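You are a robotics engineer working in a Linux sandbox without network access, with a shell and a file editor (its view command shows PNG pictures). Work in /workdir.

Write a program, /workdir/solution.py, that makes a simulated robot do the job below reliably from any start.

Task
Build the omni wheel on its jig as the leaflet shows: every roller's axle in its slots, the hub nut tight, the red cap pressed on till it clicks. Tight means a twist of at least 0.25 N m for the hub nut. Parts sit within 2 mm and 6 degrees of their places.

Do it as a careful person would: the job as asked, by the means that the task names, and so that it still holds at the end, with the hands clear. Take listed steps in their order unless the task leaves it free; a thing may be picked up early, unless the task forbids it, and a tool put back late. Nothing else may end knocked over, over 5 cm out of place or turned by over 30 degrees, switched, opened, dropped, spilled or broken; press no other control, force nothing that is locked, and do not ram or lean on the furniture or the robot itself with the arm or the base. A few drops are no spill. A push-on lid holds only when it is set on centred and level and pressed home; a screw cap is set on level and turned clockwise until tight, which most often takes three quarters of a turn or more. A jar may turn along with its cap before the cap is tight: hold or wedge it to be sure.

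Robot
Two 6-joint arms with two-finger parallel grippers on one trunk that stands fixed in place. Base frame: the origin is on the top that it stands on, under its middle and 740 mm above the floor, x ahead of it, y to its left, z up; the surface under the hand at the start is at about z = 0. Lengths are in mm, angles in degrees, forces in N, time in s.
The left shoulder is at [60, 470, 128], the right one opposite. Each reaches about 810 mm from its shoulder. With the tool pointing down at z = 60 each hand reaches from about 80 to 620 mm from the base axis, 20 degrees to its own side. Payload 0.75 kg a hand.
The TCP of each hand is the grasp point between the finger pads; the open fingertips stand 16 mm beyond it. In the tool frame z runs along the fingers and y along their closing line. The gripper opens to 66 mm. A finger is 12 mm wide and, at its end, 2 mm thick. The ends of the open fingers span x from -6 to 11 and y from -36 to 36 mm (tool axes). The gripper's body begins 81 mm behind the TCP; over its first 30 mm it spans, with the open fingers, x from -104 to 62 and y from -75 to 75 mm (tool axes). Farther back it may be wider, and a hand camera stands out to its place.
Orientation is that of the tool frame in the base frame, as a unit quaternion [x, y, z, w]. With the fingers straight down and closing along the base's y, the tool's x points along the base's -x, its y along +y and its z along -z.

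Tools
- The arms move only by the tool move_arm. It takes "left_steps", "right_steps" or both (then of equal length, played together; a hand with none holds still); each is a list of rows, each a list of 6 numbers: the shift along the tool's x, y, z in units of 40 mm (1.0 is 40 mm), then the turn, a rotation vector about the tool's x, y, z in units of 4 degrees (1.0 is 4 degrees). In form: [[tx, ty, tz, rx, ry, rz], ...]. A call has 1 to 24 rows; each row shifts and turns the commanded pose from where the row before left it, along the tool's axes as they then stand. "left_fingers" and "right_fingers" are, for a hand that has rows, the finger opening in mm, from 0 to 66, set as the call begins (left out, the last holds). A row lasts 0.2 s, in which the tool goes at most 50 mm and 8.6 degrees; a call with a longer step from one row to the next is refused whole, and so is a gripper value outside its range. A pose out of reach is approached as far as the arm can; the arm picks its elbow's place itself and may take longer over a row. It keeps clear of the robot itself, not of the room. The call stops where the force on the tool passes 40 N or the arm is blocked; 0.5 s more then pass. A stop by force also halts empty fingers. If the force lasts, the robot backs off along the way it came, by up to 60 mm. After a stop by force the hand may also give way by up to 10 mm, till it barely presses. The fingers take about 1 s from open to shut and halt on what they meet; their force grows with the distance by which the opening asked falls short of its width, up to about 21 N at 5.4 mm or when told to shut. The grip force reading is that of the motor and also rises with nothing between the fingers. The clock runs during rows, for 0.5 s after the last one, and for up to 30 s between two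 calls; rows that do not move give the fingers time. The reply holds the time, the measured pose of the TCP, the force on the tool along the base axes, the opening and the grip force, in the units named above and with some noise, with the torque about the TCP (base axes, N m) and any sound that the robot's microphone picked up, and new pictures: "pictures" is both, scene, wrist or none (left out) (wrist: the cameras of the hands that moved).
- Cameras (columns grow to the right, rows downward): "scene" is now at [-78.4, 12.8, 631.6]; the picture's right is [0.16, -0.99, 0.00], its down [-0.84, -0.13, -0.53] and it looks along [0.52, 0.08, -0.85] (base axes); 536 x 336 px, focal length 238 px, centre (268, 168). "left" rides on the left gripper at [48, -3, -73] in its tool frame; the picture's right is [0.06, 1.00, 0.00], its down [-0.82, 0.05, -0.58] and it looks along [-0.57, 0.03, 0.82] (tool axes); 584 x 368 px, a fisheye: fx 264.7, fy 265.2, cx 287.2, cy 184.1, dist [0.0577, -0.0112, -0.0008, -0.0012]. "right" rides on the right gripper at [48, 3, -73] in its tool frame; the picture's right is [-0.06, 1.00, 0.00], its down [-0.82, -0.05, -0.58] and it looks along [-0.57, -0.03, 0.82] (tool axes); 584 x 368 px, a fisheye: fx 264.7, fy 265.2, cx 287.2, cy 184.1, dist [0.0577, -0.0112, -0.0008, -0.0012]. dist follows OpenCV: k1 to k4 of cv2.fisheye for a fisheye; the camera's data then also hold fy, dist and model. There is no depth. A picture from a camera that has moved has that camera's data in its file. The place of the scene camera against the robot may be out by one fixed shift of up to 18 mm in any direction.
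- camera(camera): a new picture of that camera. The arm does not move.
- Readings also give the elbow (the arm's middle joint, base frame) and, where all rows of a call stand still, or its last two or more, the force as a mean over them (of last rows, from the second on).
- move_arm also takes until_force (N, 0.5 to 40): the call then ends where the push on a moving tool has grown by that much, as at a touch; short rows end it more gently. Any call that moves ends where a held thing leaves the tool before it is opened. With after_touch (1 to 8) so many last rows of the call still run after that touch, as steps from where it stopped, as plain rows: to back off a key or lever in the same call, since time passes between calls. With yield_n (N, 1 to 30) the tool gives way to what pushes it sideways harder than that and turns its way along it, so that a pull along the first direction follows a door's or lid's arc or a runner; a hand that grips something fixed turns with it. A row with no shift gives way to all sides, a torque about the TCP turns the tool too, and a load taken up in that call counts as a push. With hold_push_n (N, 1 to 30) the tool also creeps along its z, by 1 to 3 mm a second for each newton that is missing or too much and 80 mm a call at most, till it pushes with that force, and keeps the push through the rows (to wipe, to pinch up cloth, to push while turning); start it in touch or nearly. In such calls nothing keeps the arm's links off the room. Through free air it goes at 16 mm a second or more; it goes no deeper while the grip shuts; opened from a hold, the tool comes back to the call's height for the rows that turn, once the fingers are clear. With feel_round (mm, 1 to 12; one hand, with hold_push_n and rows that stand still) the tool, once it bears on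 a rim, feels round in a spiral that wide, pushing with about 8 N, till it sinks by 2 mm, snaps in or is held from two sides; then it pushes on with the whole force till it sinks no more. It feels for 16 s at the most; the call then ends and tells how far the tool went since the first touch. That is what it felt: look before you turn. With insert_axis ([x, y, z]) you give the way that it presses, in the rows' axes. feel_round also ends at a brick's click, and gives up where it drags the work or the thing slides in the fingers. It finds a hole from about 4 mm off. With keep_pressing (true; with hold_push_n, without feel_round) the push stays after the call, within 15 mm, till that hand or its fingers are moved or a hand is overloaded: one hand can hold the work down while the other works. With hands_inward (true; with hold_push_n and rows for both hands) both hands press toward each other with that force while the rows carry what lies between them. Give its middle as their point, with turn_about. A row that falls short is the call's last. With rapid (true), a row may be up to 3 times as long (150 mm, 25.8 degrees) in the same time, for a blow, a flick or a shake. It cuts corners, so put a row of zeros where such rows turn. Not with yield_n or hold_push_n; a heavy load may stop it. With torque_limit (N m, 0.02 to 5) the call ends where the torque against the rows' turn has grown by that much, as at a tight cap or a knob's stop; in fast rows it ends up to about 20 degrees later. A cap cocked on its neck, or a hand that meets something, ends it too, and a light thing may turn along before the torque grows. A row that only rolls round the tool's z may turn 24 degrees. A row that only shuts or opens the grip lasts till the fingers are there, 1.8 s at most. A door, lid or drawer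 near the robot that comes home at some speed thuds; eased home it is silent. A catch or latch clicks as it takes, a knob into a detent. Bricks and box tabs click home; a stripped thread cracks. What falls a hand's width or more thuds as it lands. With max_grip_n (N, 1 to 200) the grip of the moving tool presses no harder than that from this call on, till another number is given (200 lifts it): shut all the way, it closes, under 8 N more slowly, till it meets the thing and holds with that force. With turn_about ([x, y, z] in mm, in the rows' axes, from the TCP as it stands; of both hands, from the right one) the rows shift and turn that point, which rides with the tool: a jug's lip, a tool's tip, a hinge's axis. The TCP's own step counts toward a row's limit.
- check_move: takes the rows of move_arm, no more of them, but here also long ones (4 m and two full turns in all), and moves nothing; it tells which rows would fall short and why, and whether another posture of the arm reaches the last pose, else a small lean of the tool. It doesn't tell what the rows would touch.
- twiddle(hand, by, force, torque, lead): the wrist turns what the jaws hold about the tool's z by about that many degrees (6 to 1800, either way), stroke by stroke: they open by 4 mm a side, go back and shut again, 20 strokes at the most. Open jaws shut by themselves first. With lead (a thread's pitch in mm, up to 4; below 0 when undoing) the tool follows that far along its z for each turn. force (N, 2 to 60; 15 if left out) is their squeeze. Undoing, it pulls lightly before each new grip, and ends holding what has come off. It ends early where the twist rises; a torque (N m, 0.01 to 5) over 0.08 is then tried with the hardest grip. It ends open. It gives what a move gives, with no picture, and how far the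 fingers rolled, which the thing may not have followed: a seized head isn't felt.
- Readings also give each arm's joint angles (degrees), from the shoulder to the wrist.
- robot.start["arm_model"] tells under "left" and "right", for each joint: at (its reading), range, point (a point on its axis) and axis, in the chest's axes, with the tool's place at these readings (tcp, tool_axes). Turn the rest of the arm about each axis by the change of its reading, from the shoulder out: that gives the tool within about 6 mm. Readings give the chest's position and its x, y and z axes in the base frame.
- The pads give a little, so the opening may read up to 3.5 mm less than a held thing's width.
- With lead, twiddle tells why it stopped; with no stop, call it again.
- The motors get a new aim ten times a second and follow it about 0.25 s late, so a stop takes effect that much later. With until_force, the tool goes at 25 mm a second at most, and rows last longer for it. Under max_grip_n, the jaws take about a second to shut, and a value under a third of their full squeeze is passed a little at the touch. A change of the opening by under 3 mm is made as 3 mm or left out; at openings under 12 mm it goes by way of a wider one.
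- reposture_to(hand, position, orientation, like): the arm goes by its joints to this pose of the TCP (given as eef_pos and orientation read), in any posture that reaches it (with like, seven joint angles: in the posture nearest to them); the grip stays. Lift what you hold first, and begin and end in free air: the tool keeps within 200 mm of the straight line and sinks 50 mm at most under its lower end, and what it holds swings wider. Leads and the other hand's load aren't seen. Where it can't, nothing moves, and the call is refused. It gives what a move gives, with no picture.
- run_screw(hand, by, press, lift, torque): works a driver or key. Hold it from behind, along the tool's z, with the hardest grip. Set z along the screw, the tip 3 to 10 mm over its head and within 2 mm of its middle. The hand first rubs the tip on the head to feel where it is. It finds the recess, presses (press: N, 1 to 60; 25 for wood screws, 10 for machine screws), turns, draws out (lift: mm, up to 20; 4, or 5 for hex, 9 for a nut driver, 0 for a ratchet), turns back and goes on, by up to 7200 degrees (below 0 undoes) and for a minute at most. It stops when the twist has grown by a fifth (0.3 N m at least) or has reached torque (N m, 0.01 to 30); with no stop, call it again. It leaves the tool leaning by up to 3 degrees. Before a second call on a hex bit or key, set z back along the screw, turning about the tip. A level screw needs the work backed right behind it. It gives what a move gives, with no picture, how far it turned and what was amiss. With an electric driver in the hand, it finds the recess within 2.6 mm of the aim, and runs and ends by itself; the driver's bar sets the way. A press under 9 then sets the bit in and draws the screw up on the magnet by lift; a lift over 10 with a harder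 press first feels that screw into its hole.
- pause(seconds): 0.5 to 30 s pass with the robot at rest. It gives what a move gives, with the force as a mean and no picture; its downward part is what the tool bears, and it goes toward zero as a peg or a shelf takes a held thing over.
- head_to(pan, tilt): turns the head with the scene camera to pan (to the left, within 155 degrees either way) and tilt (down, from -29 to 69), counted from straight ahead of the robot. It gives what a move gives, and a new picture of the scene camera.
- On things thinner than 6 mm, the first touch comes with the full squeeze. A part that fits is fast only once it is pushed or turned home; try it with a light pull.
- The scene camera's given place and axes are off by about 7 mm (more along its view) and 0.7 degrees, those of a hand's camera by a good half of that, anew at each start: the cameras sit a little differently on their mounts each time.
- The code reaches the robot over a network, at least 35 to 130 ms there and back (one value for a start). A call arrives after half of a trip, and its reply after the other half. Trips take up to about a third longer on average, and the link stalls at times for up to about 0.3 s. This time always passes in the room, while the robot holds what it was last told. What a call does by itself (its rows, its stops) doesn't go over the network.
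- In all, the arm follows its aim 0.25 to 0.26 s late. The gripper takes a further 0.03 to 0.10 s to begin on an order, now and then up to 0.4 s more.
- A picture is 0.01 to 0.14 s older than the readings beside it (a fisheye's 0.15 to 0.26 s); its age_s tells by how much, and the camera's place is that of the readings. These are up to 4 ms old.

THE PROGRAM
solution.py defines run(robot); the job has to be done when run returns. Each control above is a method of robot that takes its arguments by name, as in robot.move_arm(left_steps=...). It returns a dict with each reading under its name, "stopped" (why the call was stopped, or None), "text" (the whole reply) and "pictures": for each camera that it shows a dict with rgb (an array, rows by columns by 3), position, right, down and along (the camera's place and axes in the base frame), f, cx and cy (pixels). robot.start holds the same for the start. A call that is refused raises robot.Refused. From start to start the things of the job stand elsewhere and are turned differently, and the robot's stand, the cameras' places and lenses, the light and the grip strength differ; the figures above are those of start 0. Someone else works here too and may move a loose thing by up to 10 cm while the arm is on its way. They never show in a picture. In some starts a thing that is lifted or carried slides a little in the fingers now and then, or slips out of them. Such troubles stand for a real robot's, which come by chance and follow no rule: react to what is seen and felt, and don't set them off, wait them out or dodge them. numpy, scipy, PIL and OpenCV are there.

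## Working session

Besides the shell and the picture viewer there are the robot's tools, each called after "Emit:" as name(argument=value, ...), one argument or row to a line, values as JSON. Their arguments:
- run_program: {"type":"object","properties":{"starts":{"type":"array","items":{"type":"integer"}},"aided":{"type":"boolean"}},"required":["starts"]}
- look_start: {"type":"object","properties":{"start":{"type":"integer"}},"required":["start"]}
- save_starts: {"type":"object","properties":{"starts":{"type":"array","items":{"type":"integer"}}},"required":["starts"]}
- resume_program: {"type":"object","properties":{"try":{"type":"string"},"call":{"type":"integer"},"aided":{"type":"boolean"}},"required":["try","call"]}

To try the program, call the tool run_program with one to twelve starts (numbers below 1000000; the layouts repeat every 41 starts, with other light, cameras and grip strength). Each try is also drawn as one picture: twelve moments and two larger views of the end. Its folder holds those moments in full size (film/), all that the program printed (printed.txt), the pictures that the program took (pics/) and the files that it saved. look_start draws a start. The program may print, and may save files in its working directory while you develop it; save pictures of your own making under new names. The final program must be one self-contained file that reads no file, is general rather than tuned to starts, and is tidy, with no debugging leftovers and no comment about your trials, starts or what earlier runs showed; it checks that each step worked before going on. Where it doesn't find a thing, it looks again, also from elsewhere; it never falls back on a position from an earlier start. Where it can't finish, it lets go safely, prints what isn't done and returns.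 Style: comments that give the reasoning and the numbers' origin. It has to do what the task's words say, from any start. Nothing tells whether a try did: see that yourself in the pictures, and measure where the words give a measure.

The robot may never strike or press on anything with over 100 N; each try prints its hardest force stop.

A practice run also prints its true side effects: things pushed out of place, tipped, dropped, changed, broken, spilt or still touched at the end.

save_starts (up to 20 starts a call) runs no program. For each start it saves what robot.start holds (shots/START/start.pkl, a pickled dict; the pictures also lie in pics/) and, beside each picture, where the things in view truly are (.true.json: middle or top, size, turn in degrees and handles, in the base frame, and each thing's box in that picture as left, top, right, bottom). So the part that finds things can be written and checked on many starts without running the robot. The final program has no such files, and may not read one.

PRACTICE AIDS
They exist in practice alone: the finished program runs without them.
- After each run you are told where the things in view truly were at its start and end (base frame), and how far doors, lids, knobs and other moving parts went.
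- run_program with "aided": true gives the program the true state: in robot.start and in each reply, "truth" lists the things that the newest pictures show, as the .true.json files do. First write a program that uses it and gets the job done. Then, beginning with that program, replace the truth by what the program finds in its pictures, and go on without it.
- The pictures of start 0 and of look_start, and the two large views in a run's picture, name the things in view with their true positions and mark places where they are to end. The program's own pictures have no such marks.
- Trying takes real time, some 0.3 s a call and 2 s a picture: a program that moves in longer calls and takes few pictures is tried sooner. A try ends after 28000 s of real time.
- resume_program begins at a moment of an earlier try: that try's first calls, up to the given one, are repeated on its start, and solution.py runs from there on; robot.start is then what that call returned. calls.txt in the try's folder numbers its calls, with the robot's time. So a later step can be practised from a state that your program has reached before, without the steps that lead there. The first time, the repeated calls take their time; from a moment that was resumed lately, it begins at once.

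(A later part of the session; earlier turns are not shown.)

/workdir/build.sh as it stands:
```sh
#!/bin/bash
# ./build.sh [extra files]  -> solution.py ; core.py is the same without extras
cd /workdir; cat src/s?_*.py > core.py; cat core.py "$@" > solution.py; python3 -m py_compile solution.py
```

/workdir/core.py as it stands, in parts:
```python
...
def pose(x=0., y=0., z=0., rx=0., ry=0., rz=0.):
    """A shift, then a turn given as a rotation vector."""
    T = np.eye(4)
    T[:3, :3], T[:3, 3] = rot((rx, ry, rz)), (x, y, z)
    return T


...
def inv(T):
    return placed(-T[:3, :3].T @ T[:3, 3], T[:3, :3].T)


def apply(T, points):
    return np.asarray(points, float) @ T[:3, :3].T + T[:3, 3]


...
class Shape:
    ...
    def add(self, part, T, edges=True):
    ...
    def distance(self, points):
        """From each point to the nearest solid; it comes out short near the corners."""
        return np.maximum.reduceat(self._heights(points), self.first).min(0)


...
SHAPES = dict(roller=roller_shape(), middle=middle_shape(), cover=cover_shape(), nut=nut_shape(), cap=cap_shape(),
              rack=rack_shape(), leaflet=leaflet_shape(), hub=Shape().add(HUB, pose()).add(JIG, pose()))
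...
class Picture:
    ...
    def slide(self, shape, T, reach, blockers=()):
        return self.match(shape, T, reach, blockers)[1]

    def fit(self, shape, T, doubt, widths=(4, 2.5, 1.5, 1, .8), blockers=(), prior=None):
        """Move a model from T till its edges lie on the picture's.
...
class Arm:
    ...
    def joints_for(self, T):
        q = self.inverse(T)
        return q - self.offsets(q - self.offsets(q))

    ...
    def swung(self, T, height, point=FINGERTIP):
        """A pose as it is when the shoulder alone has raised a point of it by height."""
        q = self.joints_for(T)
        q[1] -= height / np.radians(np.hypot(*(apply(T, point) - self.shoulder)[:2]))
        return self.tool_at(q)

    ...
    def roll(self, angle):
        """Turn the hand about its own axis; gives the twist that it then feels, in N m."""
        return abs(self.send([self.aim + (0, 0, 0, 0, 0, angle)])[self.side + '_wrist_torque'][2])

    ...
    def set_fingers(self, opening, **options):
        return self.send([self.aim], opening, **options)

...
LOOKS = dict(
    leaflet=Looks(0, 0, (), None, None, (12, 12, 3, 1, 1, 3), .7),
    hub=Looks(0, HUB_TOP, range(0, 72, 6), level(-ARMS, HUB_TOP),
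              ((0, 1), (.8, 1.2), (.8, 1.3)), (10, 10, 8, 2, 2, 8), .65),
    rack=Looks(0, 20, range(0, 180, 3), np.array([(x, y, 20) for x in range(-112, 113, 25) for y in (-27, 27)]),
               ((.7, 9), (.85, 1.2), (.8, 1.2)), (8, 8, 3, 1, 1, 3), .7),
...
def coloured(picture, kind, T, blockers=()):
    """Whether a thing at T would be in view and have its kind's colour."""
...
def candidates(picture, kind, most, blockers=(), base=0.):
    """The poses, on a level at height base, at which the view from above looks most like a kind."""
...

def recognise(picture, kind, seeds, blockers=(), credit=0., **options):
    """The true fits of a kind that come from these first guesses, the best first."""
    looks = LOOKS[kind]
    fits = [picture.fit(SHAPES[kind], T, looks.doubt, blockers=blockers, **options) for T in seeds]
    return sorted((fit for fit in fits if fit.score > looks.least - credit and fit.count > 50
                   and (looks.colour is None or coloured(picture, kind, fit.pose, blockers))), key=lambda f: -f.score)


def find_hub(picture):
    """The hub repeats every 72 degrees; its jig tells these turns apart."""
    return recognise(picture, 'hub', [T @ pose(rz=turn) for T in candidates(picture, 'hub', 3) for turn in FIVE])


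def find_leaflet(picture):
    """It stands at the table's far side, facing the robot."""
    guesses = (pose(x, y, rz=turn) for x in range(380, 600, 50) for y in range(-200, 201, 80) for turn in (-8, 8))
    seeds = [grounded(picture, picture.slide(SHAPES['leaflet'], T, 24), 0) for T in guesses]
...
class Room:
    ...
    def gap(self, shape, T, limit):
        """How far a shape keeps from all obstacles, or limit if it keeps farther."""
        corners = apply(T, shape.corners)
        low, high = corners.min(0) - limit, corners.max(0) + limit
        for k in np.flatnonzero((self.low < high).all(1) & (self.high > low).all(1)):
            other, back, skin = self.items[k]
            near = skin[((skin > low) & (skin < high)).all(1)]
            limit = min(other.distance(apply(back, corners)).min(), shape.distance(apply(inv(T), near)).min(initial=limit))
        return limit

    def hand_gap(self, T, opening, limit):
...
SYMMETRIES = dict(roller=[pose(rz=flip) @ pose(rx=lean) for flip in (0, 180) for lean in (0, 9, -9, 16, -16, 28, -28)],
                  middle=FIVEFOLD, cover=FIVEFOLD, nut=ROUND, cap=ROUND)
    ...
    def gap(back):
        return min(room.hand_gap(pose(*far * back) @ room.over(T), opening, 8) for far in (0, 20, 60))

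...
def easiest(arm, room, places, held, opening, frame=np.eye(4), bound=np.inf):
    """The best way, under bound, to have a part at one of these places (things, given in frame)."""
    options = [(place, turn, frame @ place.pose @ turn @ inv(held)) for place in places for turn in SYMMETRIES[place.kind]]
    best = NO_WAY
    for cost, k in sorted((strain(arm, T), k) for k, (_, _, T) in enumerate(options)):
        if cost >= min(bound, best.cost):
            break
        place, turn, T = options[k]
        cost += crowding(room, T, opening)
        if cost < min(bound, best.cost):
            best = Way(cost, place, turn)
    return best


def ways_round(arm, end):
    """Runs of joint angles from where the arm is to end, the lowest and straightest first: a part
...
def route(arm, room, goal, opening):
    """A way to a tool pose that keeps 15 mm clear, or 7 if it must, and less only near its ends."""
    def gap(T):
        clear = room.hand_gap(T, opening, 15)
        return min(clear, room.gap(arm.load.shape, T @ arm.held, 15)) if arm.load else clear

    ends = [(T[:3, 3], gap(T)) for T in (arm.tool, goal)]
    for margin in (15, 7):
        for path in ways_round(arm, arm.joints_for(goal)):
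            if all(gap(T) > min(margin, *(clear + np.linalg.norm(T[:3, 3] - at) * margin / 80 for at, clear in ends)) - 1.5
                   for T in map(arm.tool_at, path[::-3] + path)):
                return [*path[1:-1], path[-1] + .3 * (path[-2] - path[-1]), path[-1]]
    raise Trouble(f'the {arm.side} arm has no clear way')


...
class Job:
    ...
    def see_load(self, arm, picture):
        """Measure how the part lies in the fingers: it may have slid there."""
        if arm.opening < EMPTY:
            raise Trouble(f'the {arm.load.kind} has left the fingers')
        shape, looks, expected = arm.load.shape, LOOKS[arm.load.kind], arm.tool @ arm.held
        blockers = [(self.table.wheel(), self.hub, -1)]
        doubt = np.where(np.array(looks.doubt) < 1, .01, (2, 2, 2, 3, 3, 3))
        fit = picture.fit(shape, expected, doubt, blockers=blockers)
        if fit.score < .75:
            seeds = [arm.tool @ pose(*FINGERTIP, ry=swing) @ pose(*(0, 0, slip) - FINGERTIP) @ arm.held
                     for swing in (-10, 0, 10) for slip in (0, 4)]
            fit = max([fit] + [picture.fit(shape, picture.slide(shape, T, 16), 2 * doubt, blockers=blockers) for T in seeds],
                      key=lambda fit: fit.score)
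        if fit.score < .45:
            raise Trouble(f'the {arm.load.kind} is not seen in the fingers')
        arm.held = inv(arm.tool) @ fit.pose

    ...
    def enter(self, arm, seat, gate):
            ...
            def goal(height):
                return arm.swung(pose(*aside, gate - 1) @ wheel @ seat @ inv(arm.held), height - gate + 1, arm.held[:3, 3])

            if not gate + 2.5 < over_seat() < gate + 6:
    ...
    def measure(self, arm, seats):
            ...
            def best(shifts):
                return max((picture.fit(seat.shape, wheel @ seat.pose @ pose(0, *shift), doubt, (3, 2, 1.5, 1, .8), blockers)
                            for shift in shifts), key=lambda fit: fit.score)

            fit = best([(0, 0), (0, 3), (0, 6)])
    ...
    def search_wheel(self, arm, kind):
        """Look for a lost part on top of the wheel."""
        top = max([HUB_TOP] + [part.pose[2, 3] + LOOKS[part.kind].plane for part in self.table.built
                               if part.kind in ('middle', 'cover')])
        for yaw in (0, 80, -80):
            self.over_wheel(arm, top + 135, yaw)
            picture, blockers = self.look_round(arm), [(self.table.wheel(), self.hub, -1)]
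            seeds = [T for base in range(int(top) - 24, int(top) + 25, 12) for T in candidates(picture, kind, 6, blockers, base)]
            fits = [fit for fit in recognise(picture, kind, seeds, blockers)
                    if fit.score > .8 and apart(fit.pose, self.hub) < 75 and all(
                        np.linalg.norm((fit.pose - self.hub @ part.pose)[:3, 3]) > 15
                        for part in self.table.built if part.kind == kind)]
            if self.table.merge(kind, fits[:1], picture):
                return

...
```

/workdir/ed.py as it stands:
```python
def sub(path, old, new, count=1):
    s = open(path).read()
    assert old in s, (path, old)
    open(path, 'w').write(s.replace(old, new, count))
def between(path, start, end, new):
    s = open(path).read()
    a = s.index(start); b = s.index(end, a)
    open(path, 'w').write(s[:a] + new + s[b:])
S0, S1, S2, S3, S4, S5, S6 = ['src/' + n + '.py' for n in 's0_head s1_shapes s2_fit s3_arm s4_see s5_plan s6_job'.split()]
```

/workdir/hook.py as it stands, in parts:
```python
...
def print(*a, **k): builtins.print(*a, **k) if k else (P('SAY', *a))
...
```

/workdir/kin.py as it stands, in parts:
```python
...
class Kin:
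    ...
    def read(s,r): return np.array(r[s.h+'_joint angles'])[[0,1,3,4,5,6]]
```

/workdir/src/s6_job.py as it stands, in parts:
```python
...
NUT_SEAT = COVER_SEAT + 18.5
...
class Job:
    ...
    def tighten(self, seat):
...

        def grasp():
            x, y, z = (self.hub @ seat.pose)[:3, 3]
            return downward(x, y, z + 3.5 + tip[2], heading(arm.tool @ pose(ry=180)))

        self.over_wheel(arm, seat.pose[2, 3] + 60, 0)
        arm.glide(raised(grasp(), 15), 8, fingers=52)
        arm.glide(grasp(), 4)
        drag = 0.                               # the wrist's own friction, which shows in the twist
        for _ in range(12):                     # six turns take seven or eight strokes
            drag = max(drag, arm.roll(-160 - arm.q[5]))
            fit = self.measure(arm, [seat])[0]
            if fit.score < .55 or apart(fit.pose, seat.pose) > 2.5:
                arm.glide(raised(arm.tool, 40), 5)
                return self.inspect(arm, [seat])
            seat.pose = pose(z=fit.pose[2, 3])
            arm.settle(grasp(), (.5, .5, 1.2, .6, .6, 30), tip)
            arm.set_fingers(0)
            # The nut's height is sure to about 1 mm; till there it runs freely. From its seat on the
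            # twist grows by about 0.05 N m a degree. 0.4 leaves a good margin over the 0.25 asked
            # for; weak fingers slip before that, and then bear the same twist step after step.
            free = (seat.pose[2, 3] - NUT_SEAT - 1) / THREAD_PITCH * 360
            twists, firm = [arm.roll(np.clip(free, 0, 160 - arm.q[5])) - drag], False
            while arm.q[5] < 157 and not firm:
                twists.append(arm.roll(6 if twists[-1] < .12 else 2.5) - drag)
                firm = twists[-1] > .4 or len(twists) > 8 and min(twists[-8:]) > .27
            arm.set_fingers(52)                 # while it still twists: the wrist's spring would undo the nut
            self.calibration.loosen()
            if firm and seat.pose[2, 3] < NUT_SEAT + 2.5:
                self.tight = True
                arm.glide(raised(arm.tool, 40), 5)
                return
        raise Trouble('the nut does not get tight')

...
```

```bash
cd /workdir && cp -r src src_bak_035 && python3 - <<'E'
from ed import *
between(S4, 'def recognise(', 'def find_hub', '''def recognise(picture, kind, seeds, blockers=(), credit=0., **options):
    """The true fits of a kind that come from these first guesses, the best first. A thing that is
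    known to be there gets some credit, which it may spend on a poorer fit. If it is the nut, it may
    instead be of any colour, for it mirrors what stands near it."""
    def true(fit):
        if fit.count <= 50 or fit.score <= looks.least - credit:
            return False
        mirror = kind == 'nut' and credit and fit.score > looks.least
        return mirror or looks.colour is None or coloured(picture, kind, fit.pose, blockers)

    looks = LOOKS[kind]
    fits = [picture.fit(SHAPES[kind], T, looks.doubt, blockers=blockers, **options) for T in seeds]
    return sorted(filter(true, fits), key=lambda fit: -fit.score)


''')
sub(S6, '''        drag = 0.                               # the wrist's own friction, which shows in the twist
''', '''        drag = 0.                               # the wrist's own friction, which shows in the twist
        borne = 0                               # how often the nut has borne more than is asked for
''')
between(S6, "            twists, firm = [arm.roll(", "            arm.set_fingers(52)                 # while", '''            felt = arm.roll(np.clip(free, 0, 160 - arm.q[5])) - drag
            width = arm.opening                 # it changes where slipping fingers walk off the nut
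            while felt < .4 and borne < 8 and arm.q[5] < 157 and abs(arm.opening - width) < 1.5:
                felt = arm.roll(6 if felt < .12 else 2.5) - drag
                borne += felt > .28
''')
sub(S6, "            if firm and seat.pose[2, 3] < NUT_SEAT + 2.5:", "            if seat.pose[2, 3] > NUT_SEAT + 2.5:\n                borne = 0                       # whatever held the fingers back, it was not the seat\n            elif felt >= .4 or borne >= 8:")
E
sed -n '/def tighten/,/does not get tight/p' src/s6_job.py; sed -i "s/^DROPS = .*/DROPS = {}/" hook.py; ./build.sh dbg.py hook.py; cat sm.sh; ls runs | tail -50 | tr '\n' ' '; ls runs | sed 's/.*start//' | sort -n | uniq | tr '\n' ' '
```

```text
    def tighten(self, seat):
        """Turn the nut down, stroke by stroke with the wrist's roll."""
        arm, tip = self.near_arm, np.array([0, 0, FINGERTIP[2]])

        def grasp():
            x, y, z = (self.hub @ seat.pose)[:3, 3]
            return downward(x, y, z + 3.5 + tip[2], heading(arm.tool @ pose(ry=180)))

        self.over_wheel(arm, seat.pose[2, 3] + 60, 0)
        arm.glide(raised(grasp(), 15), 8, fingers=52)
        arm.glide(grasp(), 4)
        drag = 0.                               # the wrist's own friction, which shows in the twist
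        borne = 0                               # how often the nut has borne more than is asked for
        for _ in range(12):                     # six turns take seven or eight strokes
            drag = max(drag, arm.roll(-160 - arm.q[5]))
            fit = self.measure(arm, [seat])[0]
            if fit.score < .55 or apart(fit.pose, seat.pose) > 2.5:
                arm.glide(raised(arm.tool, 40), 5)
                return self.inspect(arm, [seat])
            seat.pose = pose(z=fit.pose[2, 3])
            arm.settle(grasp(), (.5, .5, 1.2, .6, .6, 30), tip)
            arm.set_fingers(0)
            # The nut's height is sure to about 1 mm; till there it runs freely. From its seat on the
            # twist grows by about 0.05 N m a degree. 0.4 leaves a good margin over the 0.25 asked
            # for; weak fingers slip before that, and then bear the same twist step after step.
            free = (seat.pose[2, 3] - NUT_SEAT - 1) / THREAD_PITCH * 360
            felt = arm.roll(np.clip(free, 0, 160 - arm.q[5])) - drag
            width = arm.opening                 # it changes where slipping fingers walk off the nut
            while felt < .4 and borne < 8 and arm.q[5] < 157 and abs(arm.opening - width) < 1.5:
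                felt = arm.roll(6 if felt < .12 else 2.5) - drag
                borne += felt > .28
            arm.set_fingers(52)                 # while it still twists: the wrist's spring would undo the nut
            self.calibration.loosen()
            if seat.pose[2, 3] > NUT_SEAT + 2.5:
                borne = 0                       # whatever held the fingers back, it was not the seat
            elif felt >= .4 or borne >= 8:
                self.tight = True
                arm.glide(raised(arm.tool, 40), 5)
                return
        raise Trouble('the nut does not get tight')
#!/bin/bash
# ./sm.sh RUNPREFIX : short summary of each start
for d in runs/$1_start*; do echo "== $d: $(grep -c CHOOSE $d/out.txt) picks, $(grep -c 'set down' $d/out.txt) set downs, $(grep -c 'took False' $d/out.txt) replans, $(grep -c 'SEAT.*False' $d/out.txt) unseated views"; grep -E "SHOVE|SAY|END|Trace|Error|SEARCH|PEEK|pressed|File" $d/out.txt | cut -c1-170; done
025_start4 026_start18 026_start2 026_start3 027_start41 027_start42 027_start49 027_start54 027_start56 027_start57 027_start64 027_start75 028_start46 028_start48 028_start49 028_start53 028_start57 028_start60 028_start63 028_start72 028_start73 028_start74 028_start77 028_start81 029_start46 030_start46 031_start46 032_start46 033_start11 033_start14 033_start17 033_start21 033_start24 033_start26 033_start28 033_start6 033_start81 033_start9 034_start29 034_start30 034_start35 034_start37 034_start38 034_start39 035_start29 035_start30 035_start35 035_start37 035_start38 035_start39 0 1 2 3 4 6 7 8 9 10 11 13 14 15 17 18 20 21 24 25 26 27 28 29 30 32 33 35 37 38 39 41 42 46 48 49 53 54 56 57 60 63 64 72 73 74 75 77 81 
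```

```bash
cd /workdir && cat src/s1_shapes.py; awk 'length > 120 {print FILENAME": "FNR": "length}' src/*.py; python3 -m pyflakes core.py 2>&1 | head
```

```text
# ---------------------------------------------------------------------------------------------
# Models of the things
# ---------------------------------------------------------------------------------------------

class Shape:
    """A rigid thing: points on its edges, to fit to pictures, and convex solids, which hide what
    lies behind them and which the hand must keep clear of."""

    def __init__(self, step=2.5):
        self.step = step                        # distance between edge points
        self.sharp = np.zeros((0, 6))           # points on sharp edges, with the edge's direction
        self.rings = np.zeros((0, 4))           # round about z: r, z and the profile's direction
        self.planes = np.zeros((0, 4))          # the solids' faces, solid after solid
        self.first = []                         # each solid's first face
        self.corners = np.zeros((0, 3))         # the solids' corners
        self.skin = np.zeros((0, 3))            # and points between them, 8 mm apart at most
        self.parts = []                         # (shape, pose) whose edges count as this one's

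    def _along(self, points):
        points = np.array(points, float)
        for a, b in zip(points[:-1], points[1:]):
            length = np.linalg.norm(b - a)
            n = max(1, round(length / self.step))
            yield np.c_[a + np.outer((np.arange(n) + .5) / n, b - a), np.tile((b - a) / length, (n, 1))]

    def line(self, points, closed=False):
        points = np.r_[points, points[:1]] if closed else points
        self.sharp = np.vstack([self.sharp, *self._along(points)])

    def arc(self, r, z, start=0, end=360, centre=(0, 0, 0)):
        n = max(1, round(np.radians(end - start) * r / self.step))
        a = start + (np.arange(n) + .5) / n * (end - start)
        self.sharp = np.r_[self.sharp, np.c_[polar(r, a, z) + centre, polar(1, a + 90)]]

    def solid(self, points):
        hull = ConvexHull(points)
        self.first.append(len(self.planes))
        self.planes = np.r_[self.planes, np.unique(hull.equations.round(4), axis=0)]
        self.corners = np.r_[self.corners, points]
        ends = hull.points[hull.simplices[:, [0, 1, 1, 2, 2, 0]].reshape(-1, 2)]
        skin = np.concatenate([np.linspace(a, b, int(np.linalg.norm(b - a) / 8) + 2) for a, b in ends])
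        self.skin = np.r_[self.skin, np.unique(skin.round(2), axis=0)]

    def prism(self, outline, bottom, top):
        self.solid(np.r_[level(outline, bottom), level(outline, top)])

    def box(self, xs, ys, zs):
        self.solid([(x, y, z) for x in xs for y in ys for z in zs])

    def lathe(self, profile):
        """A round body about z, from its (r, z) profile."""
        self.rings = np.vstack([self.rings, *self._along(profile)])
        self.solid(np.concatenate([polar(r, np.arange(0, 360, 22.5), z) for r, z in profile]))

    def add(self, part, T, edges=True):
        normals = part.planes[:, :3] @ T[:3, :3].T
        self.first += [len(self.planes) + k for k in part.first]
        self.planes = np.r_[self.planes, np.c_[normals, part.planes[:, 3] - normals @ T[:3, 3]]]
        self.corners = np.r_[self.corners, apply(T, part.corners)]
        self.skin = np.r_[self.skin, apply(T, part.skin)]
        if edges:
            self.parts.append((part, T))
        return self

    @property
    def radius(self):
        return np.hypot(self.corners[:, 0], self.corners[:, 1]).max()

    def edges(self, eye):
        """Edge points and directions, with the outlines that the round bodies have from eye."""
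        r, z, dr, dz = self.rings.T
        cosine = (r + dr / dz * (eye[2] - z)) / (np.hypot(*eye[:2]) + 1e-6)
        ok = abs(cosine) < .97
        facing, half = np.degrees(np.arctan2(eye[1], eye[0])), np.degrees(np.arccos(cosine[ok]))
        found = [self.sharp] + [np.c_[polar(r[ok], a, z[ok]), polar(dr[ok], a, dz[ok])]
                                for a in (facing - half, facing + half)]
        for part, T in self.parts:
            e = part.edges(apply(inv(T), eye))
            found.append(np.c_[apply(T, e[:, :3]), e[:, 3:] @ T[:3, :3].T])
        return np.concatenate(found)

    def _heights(self, points):
        planes = self.planes.astype(np.float32)
        return planes[:, :3] @ points.T.astype(np.float32) + planes[:, 3:]

    def hides(self, points, eye, grow=-.3):
        """Which points lie behind a solid (grown by that much), seen from eye."""
        if not self.first or not len(points):
            return np.zeros(len(points), bool)
        e, p = self._heights(eye[None]) - grow, self._heights(points) - grow
        with np.errstate(divide='ignore', invalid='ignore'):
            cross = e / (e - p)                 # where the ray from the eye passes each face
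        enter = np.maximum.reduceat(np.where(e > 0, np.where(p > 0, 2, cross), 0), self.first)
        leave = np.minimum.reduceat(np.where((e <= 0) & (p > 0), cross, 1), self.first)
        return (enter < leave).any(0)

    def distance(self, points):
        """From each point to the nearest solid; it comes out short near the corners."""
        return np.maximum.reduceat(self._heights(points), self.first).min(0)


# All measures below come from fitting these models to hand-camera pictures. A part's z runs up
# from its underside; the corners of the five-sided post and holes lie at 0, 72, ... degrees.
FIVE = 72 * np.arange(5)
WHEEL_RADIUS = 61.7
SLOT_RADIUS = 51.4          # from the wheel's axis to a roller's middle
HUB_TOP = 47.0              # the hub plate's upper face, over the table
MIDDLE_TOP = 27.3           # the middle plate's slotted face, over its underside
AXLE_DEPTH = 2.2            # a seated axle's middle, under the slotted face
STUD_TOP = 113.5


def add_spider(shape, turn, stem, gap, disc, bottom, top, slotted=False):
    """Five arms: stems of half width stem, whose heads leave twice gap free for a roller."""
    c, s = np.cos(np.radians(36)), np.sin(np.radians(36))

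    def face(u):
        return np.array([u * c + gap * s, u * s - gap * c, 0])

    root, knee = np.array([np.sqrt(disc ** 2 - stem ** 2), stem, 0]), np.array([(gap + stem * c) / s, stem, 0])
    tip, slot_in, slot_out = face(np.sqrt(WHEEL_RADIUS ** 2 - gap ** 2)), face(47.9), face(55.5)
    head, neck = np.degrees(np.arctan2(tip[1], tip[0])), np.degrees(np.arcsin(stem / disc))
    mirror = np.array([1, -1, 1])
    for angle in turn + FIVE:
        R = rot((0, 0, angle)).T
        for side in (1, mirror):
            def at(z, *points):
                return level(np.array(points) * side @ R, z)
            shape.line(at(bottom, root, knee, tip))
            if slotted:
                shape.line(at(top, root, knee, slot_in, (47.9 / c, 0, 0)))
                shape.line(at(top, slot_out, tip))
            else:
                shape.line(at(top, root, knee, tip))
            for corner in (knee, tip):
                shape.line(np.r_[at(bottom, corner), at(top, corner)])
        for z in (bottom, top):
            shape.arc(WHEEL_RADIUS, z, angle - head, angle + head)
        shape.arc(disc, top if slotted else bottom, angle + neck, angle + 72 - neck)
        inner = root * (.9, 1, 1)
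        shape.prism(np.array([inner, knee, knee * mirror, inner * mirror]) @ R, bottom, top)
        shape.prism(np.r_[[knee, knee * mirror], polar(WHEEL_RADIUS, np.linspace(-head, head, 4))] @ R, bottom, top)


def hub_shape():
    """The hub plate with its post and stud; z counts from the table."""
    shape = Shape()
    add_spider(shape, 0, 5.15, 21.25, 21.7, 30.5, HUB_TOP, slotted=True)
    shape.lathe([(21.7, 18), (21.7, HUB_TOP)])
    shape.arc(21.7, 18)
    post = np.array([polar(15, FIVE, HUB_TOP), polar(15, FIVE, 88.6), polar(11.9, FIVE, 93)])
    for ring in post:
        shape.line(ring, closed=True)
    for k in range(5):
        shape.line(post[:, k])
    shape.solid(post.reshape(-1, 3))
    shape.lathe([(5, 93), (5, STUD_TOP)])
    shape.arc(5, STUD_TOP)
    return shape


def jig_shape():
    shape = Shape()
    x, y, z = 34.3, 74.5, 7.2
    shape.lathe([(30.2, z), (30.2, 18)])
    shape.arc(30.2, z)
    shape.arc(30.2, 18)
    for m in (1, -1):                           # the plate's corners are rounded over 8 mm
        shape.line([(m * x, 8 - y, z), (m * x, y - 8, z)])
        shape.line([(8 - x, m * y, z), (x - 8, m * y, z)])
        for n in (1, -1):
            shape.arc(3.5, z, centre=(m * 24.1, n * 64.2, 0))
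    shape.box((-x, x), (-y, y), (-10, z))       # on into the table: nothing lies under it
    return shape


def middle_shape():
    shape = Shape()
    add_spider(shape, 0, 4.35, 22.85, 21.6, 0, 10.8)
    add_spider(shape, 36, 5.2, 21.2, 21.6, 10.8, MIDDLE_TOP, slotted=True)
    shape.lathe([(21.6, 0), (21.6, MIDDLE_TOP)])
    shape.lathe([(19.7, MIDDLE_TOP), (19.7, 36.3)])
    shape.arc(19.7, 36.3)
    shape.line(polar(15.1, FIVE, 36.3), closed=True)
    return shape


def cover_shape():
    shape = Shape()
    add_spider(shape, 36, 4.25, 22.8, 26.2, 0, 7.7)
    shape.lathe([(26.2, 0), (26.2, 18.5)])
    shape.arc(26.2, 18.5)
    shape.line(polar(15.05, FIVE, 18.5), closed=True)
    return shape


def roller_shape():
    """A roller about its middle, with the axle along x."""
    shape = Shape(1.5)
    t = np.linspace(-1, 1, 7)
    shape.lathe(np.c_[12.48 - 2.84 * t ** 2 - .46 * t ** 4, 19.87 * t])
    for m in (1, -1):
        shape.arc(9.18, m * 19.87)
        shape.arc(5.37, m * 19.87)              # the bright washer
        shape.lathe([(1.95, m * 19.87), (1.95, m * 25)])
        shape.arc(1.95, m * 25)
    return Shape().add(shape, pose(ry=90))


def nut_shape():
    shape = Shape(1.5)
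    shape.lathe([(19, 0), (19, 12)])
    for r, z in ((19, 0), (19, 12), (5, 12)):
        shape.arc(r, z)
    return shape


def cap_shape():
    shape = Shape(1.)
    profile = [(9, 0), (9, 11), (6, 14)]
    shape.lathe(profile)
    for r, z in profile:
        shape.arc(r, z)
    return shape


def rack_shape():
    """A channel along x, open at both ends."""
    shape = Shape(5)
    half = np.array([(32, 0), (32, 20), (21.4, 20), (21.4, 4)])
    for m in (1, -1):
        for y, z in half:
            shape.line([(-122, m * y, z), (122, m * y, z)])
        shape.line([(m * 122, y, z) for y, z in np.r_[half, half[::-1] * (-1, 1)]], closed=True)
        shape.box((-122, 122), (m * 21.4, m * 32), (0, 20))
    shape.box((-122, 122), (-32, 32), (0, 4))
    return shape


def leaflet_shape():
    """An A3 board that leans back at 60 degrees, from the middle of its foot."""
    shape = Shape(10)
    shape.line([(0, -210, 5), (0, 210, 5), (148, 210, 263), (148, -210, 263)], closed=True)
    shape.solid([(x, y, z) for x, z in ((0, 0), (0, 5), (148, 263), (193, 0)) for y in (-210, 210)])
    return shape


def finger_shape(side):
    """A finger in the tool's frame, as it stands when the hand is shut."""
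    shape, mirror = Shape(), np.array([1, side, 1])
    near, far, outer = (8.7, 0, 16), (-1.5, 0, 16), (8.7, .55, 16)
    knee, back, bulge = (18.5, 4, -33.9), (-19.7, 4.45, -40.9), (19, 21.35, -33.9)
    for points in ((back, far, near, knee), (outer, bulge), ((-13.3, 6.1, -43.9), (3.1, 1.3, -.9))):
        shape.line(np.array(points) * mirror)
    shape.solid(np.array([near, far, outer, (-1.5, 2, 16), knee, back, bulge, (-19.7, 24, -40.9)]) * mirror)
    side_view = (18.5, -34), (25, -41), (27, -47), (25, -53), (19, -56), (19, -81), (-24, -81), (-24, -45)
    shape.solid(np.array([(x, y, z) for x, z in side_view for y in (4.5, min(27, 4.5 - z / 2))]) * mirror)
    return shape


def body_shape():
    """The gripper's body, as the other hand's camera shows it: a cross within the task's figures."""
    shape = Shape()
    shape.prism([(m * x, n * y) for x, y in ((37, 15), (26, 75)) for m in (1, -1) for n in (1, -1)], -108, -72)
    shape.box((26, 64), (-13, 13), (-100, -70))         # the fisheye camera
    shape.box((-106, -26), (-27, 27), (-140, -93))      # a housing on the other side
    shape.lathe([(48, -235), (48, -108)])               # the wrist
    return shape


def stand_shape(shoulders, berth=False):
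    """The robot's mast with its foot, and the bases of the arms; or the berth that the robot makes
    its hands give them, as check_move tells it."""
    shape, base = Shape(), Shape()
    shape.lathe(np.array([(53, 0), (53, 45), (38, 105)]) + (3 * berth, 0))
    shape.lathe(np.array([(22, 105), (22, 450)]) + (5 * berth, 0))
    base.lathe(np.array([(100, 0), (100, 75)]) + (20 * berth, 0))
    for x, y, _ in shoulders:
        shape.add(base, pose(x, y))
    return shape


HUB, JIG, BODY = hub_shape(), jig_shape(), body_shape()
SHAPES = dict(roller=roller_shape(), middle=middle_shape(), cover=cover_shape(), nut=nut_shape(), cap=cap_shape(),
              rack=rack_shape(), leaflet=leaflet_shape(), hub=Shape().add(HUB, pose()).add(JIG, pose()))
FINGERS = {side: finger_shape(side) for side in (1, -1)}
FINGERTIP = np.array([3.6, 0, 16])              # between the fingertips, in the tool's frame


@cache
def jaws(opening):
    shape = Shape()
    for side, finger in FINGERS.items():
        shape.add(finger, pose(y=side * opening / 2))
    return shape


src/s5_plan.py: 27: 123
src/s5_plan.py: 130: 123
src/s5_plan.py: 173: 123
src/s6_job.py: 128: 125
src/s6_job.py: 343: 123
src/s6_job.py: 424: 125
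src/s6_job.py: 461: 129
python3.13: No module named pyflakes
```

```bash
cd /workdir && python3 - <<'E'
from ed import *
sub(S5, """            limit = min(other.distance(apply(back, corners)).min(), shape.distance(apply(inv(T), near)).min(initial=limit))
""", """            limit = min(other.distance(apply(back, corners)).min(),
                        shape.distance(apply(inv(T), near)).min(initial=limit))
""")
sub(S5, """    options = [(place, turn, frame @ place.pose @ turn @ inv(held)) for place in places for turn in SYMMETRIES[place.kind]]
""", """    options = [(place, turn, frame @ place.pose @ turn @ inv(held))
               for place in places for turn in SYMMETRIES[place.kind]]
""")
sub(S5, """    ends = [(T[:3, 3], gap(T)) for T in (arm.tool, goal)]
    for margin in (15, 7):
        for path in ways_round(arm, arm.joints_for(goal)):
            if all(gap(T) > min(margin, *(clear + np.linalg.norm(T[:3, 3] - at) * margin / 80 for at, clear in ends)) - 1.5
                   for T in map(arm.tool_at, path[::-3] + path)):
""", """    def needed(T, margin):
        return min(margin, *(clear + np.linalg.norm(T[:3, 3] - at) * margin / 80 for at, clear in ends)) - 1.5

    ends = [(T[:3, 3], gap(T)) for T in (arm.tool, goal)]
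    for margin in (15, 7):
        for path in ways_round(arm, arm.joints_for(goal)):
            if all(gap(T) > needed(T, margin) for T in map(arm.tool_at, path[::-3] + path)):
""")
sub(S6, """            fit = max([fit] + [picture.fit(shape, picture.slide(shape, T, 16), 2 * doubt, blockers=blockers) for T in seeds],
                      key=lambda fit: fit.score)
""", """            fits = [picture.fit(shape, picture.slide(shape, T, 16), 2 * doubt, blockers=blockers) for T in seeds]
            fit = max([fit] + fits, key=lambda fit: fit.score)
""")
sub(S6, """                return arm.swung(pose(*aside, gate - 1) @ wheel @ seat @ inv(arm.held), height - gate + 1, arm.held[:3, 3])
""", """                in_gate = pose(*aside, gate - 1) @ wheel @ seat @ inv(arm.held)
                return arm.swung(in_gate, height - gate + 1, arm.held[:3, 3])
""")
sub(S6, """                return max((picture.fit(seat.shape, wheel @ seat.pose @ pose(0, *shift), doubt, (3, 2, 1.5, 1, .8), blockers)
                            for shift in shifts), key=lambda fit: fit.score)
""", """                seeds = [wheel @ seat.pose @ pose(0, *shift) for shift in shifts]
                return max((picture.fit(seat.shape, T, doubt, (3, 2, 1.5, 1, .8), blockers) for T in seeds),
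                           key=lambda fit: fit.score)
""")
sub(S6, """            seeds = [T for base in range(int(top) - 24, int(top) + 25, 12) for T in candidates(picture, kind, 6, blockers, base)]
""", """            seeds = [T for base in top + np.arange(-24, 25, 12) for T in candidates(picture, kind, 6, blockers, base)]
""")
E
./build.sh dbg.py hook.py; awk 'length > 120 {print FILENAME": "FNR": "length}' src/*.py
python3 - <<'E'
import ast, collections, re
src=open('/workdir/core.py').read(); t=ast.parse(src)
uses=collections.Counter()
for n in ast.walk(t):
    if isinstance(n, ast.Name) and isinstance(n.ctx, ast.Load): uses[n.id]+=1
    if isinstance(n, ast.Attribute) and isinstance(n.ctx, ast.Load): uses[n.attr]+=1
defs=set()
for n in ast.walk(t):
    if isinstance(n,(ast.FunctionDef,ast.ClassDef)): defs.add(n.name)
    if isinstance(n, ast.Name) and isinstance(n.ctx, ast.Store): defs.add(n.id)
    if isinstance(n, ast.Attribute) and isinstance(n.ctx, ast.Store): defs.add(n.attr)
    if isinstance(n, ast.alias): defs.add(n.asname or n.name)
    if isinstance(n, ast.arg): defs.add(n.arg)
print([d for d in defs if not uses[d]])
# unused args/locals per function
for f in ast.walk(t):
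    if isinstance(f, ast.FunctionDef):
        loads={n.id for n in ast.walk(f) if isinstance(n, ast.Name) and isinstance(n.ctx, ast.Load)}
        st={n.id for n in ast.walk(f) if isinstance(n, ast.Name) and isinstance(n.ctx, ast.Store)}|{a.arg for a in f.args.args}
        u=st-loads-{'_','self'}
        if u: print(f.name,u)
E
```

```text
['_', '__init__', 'run']
```

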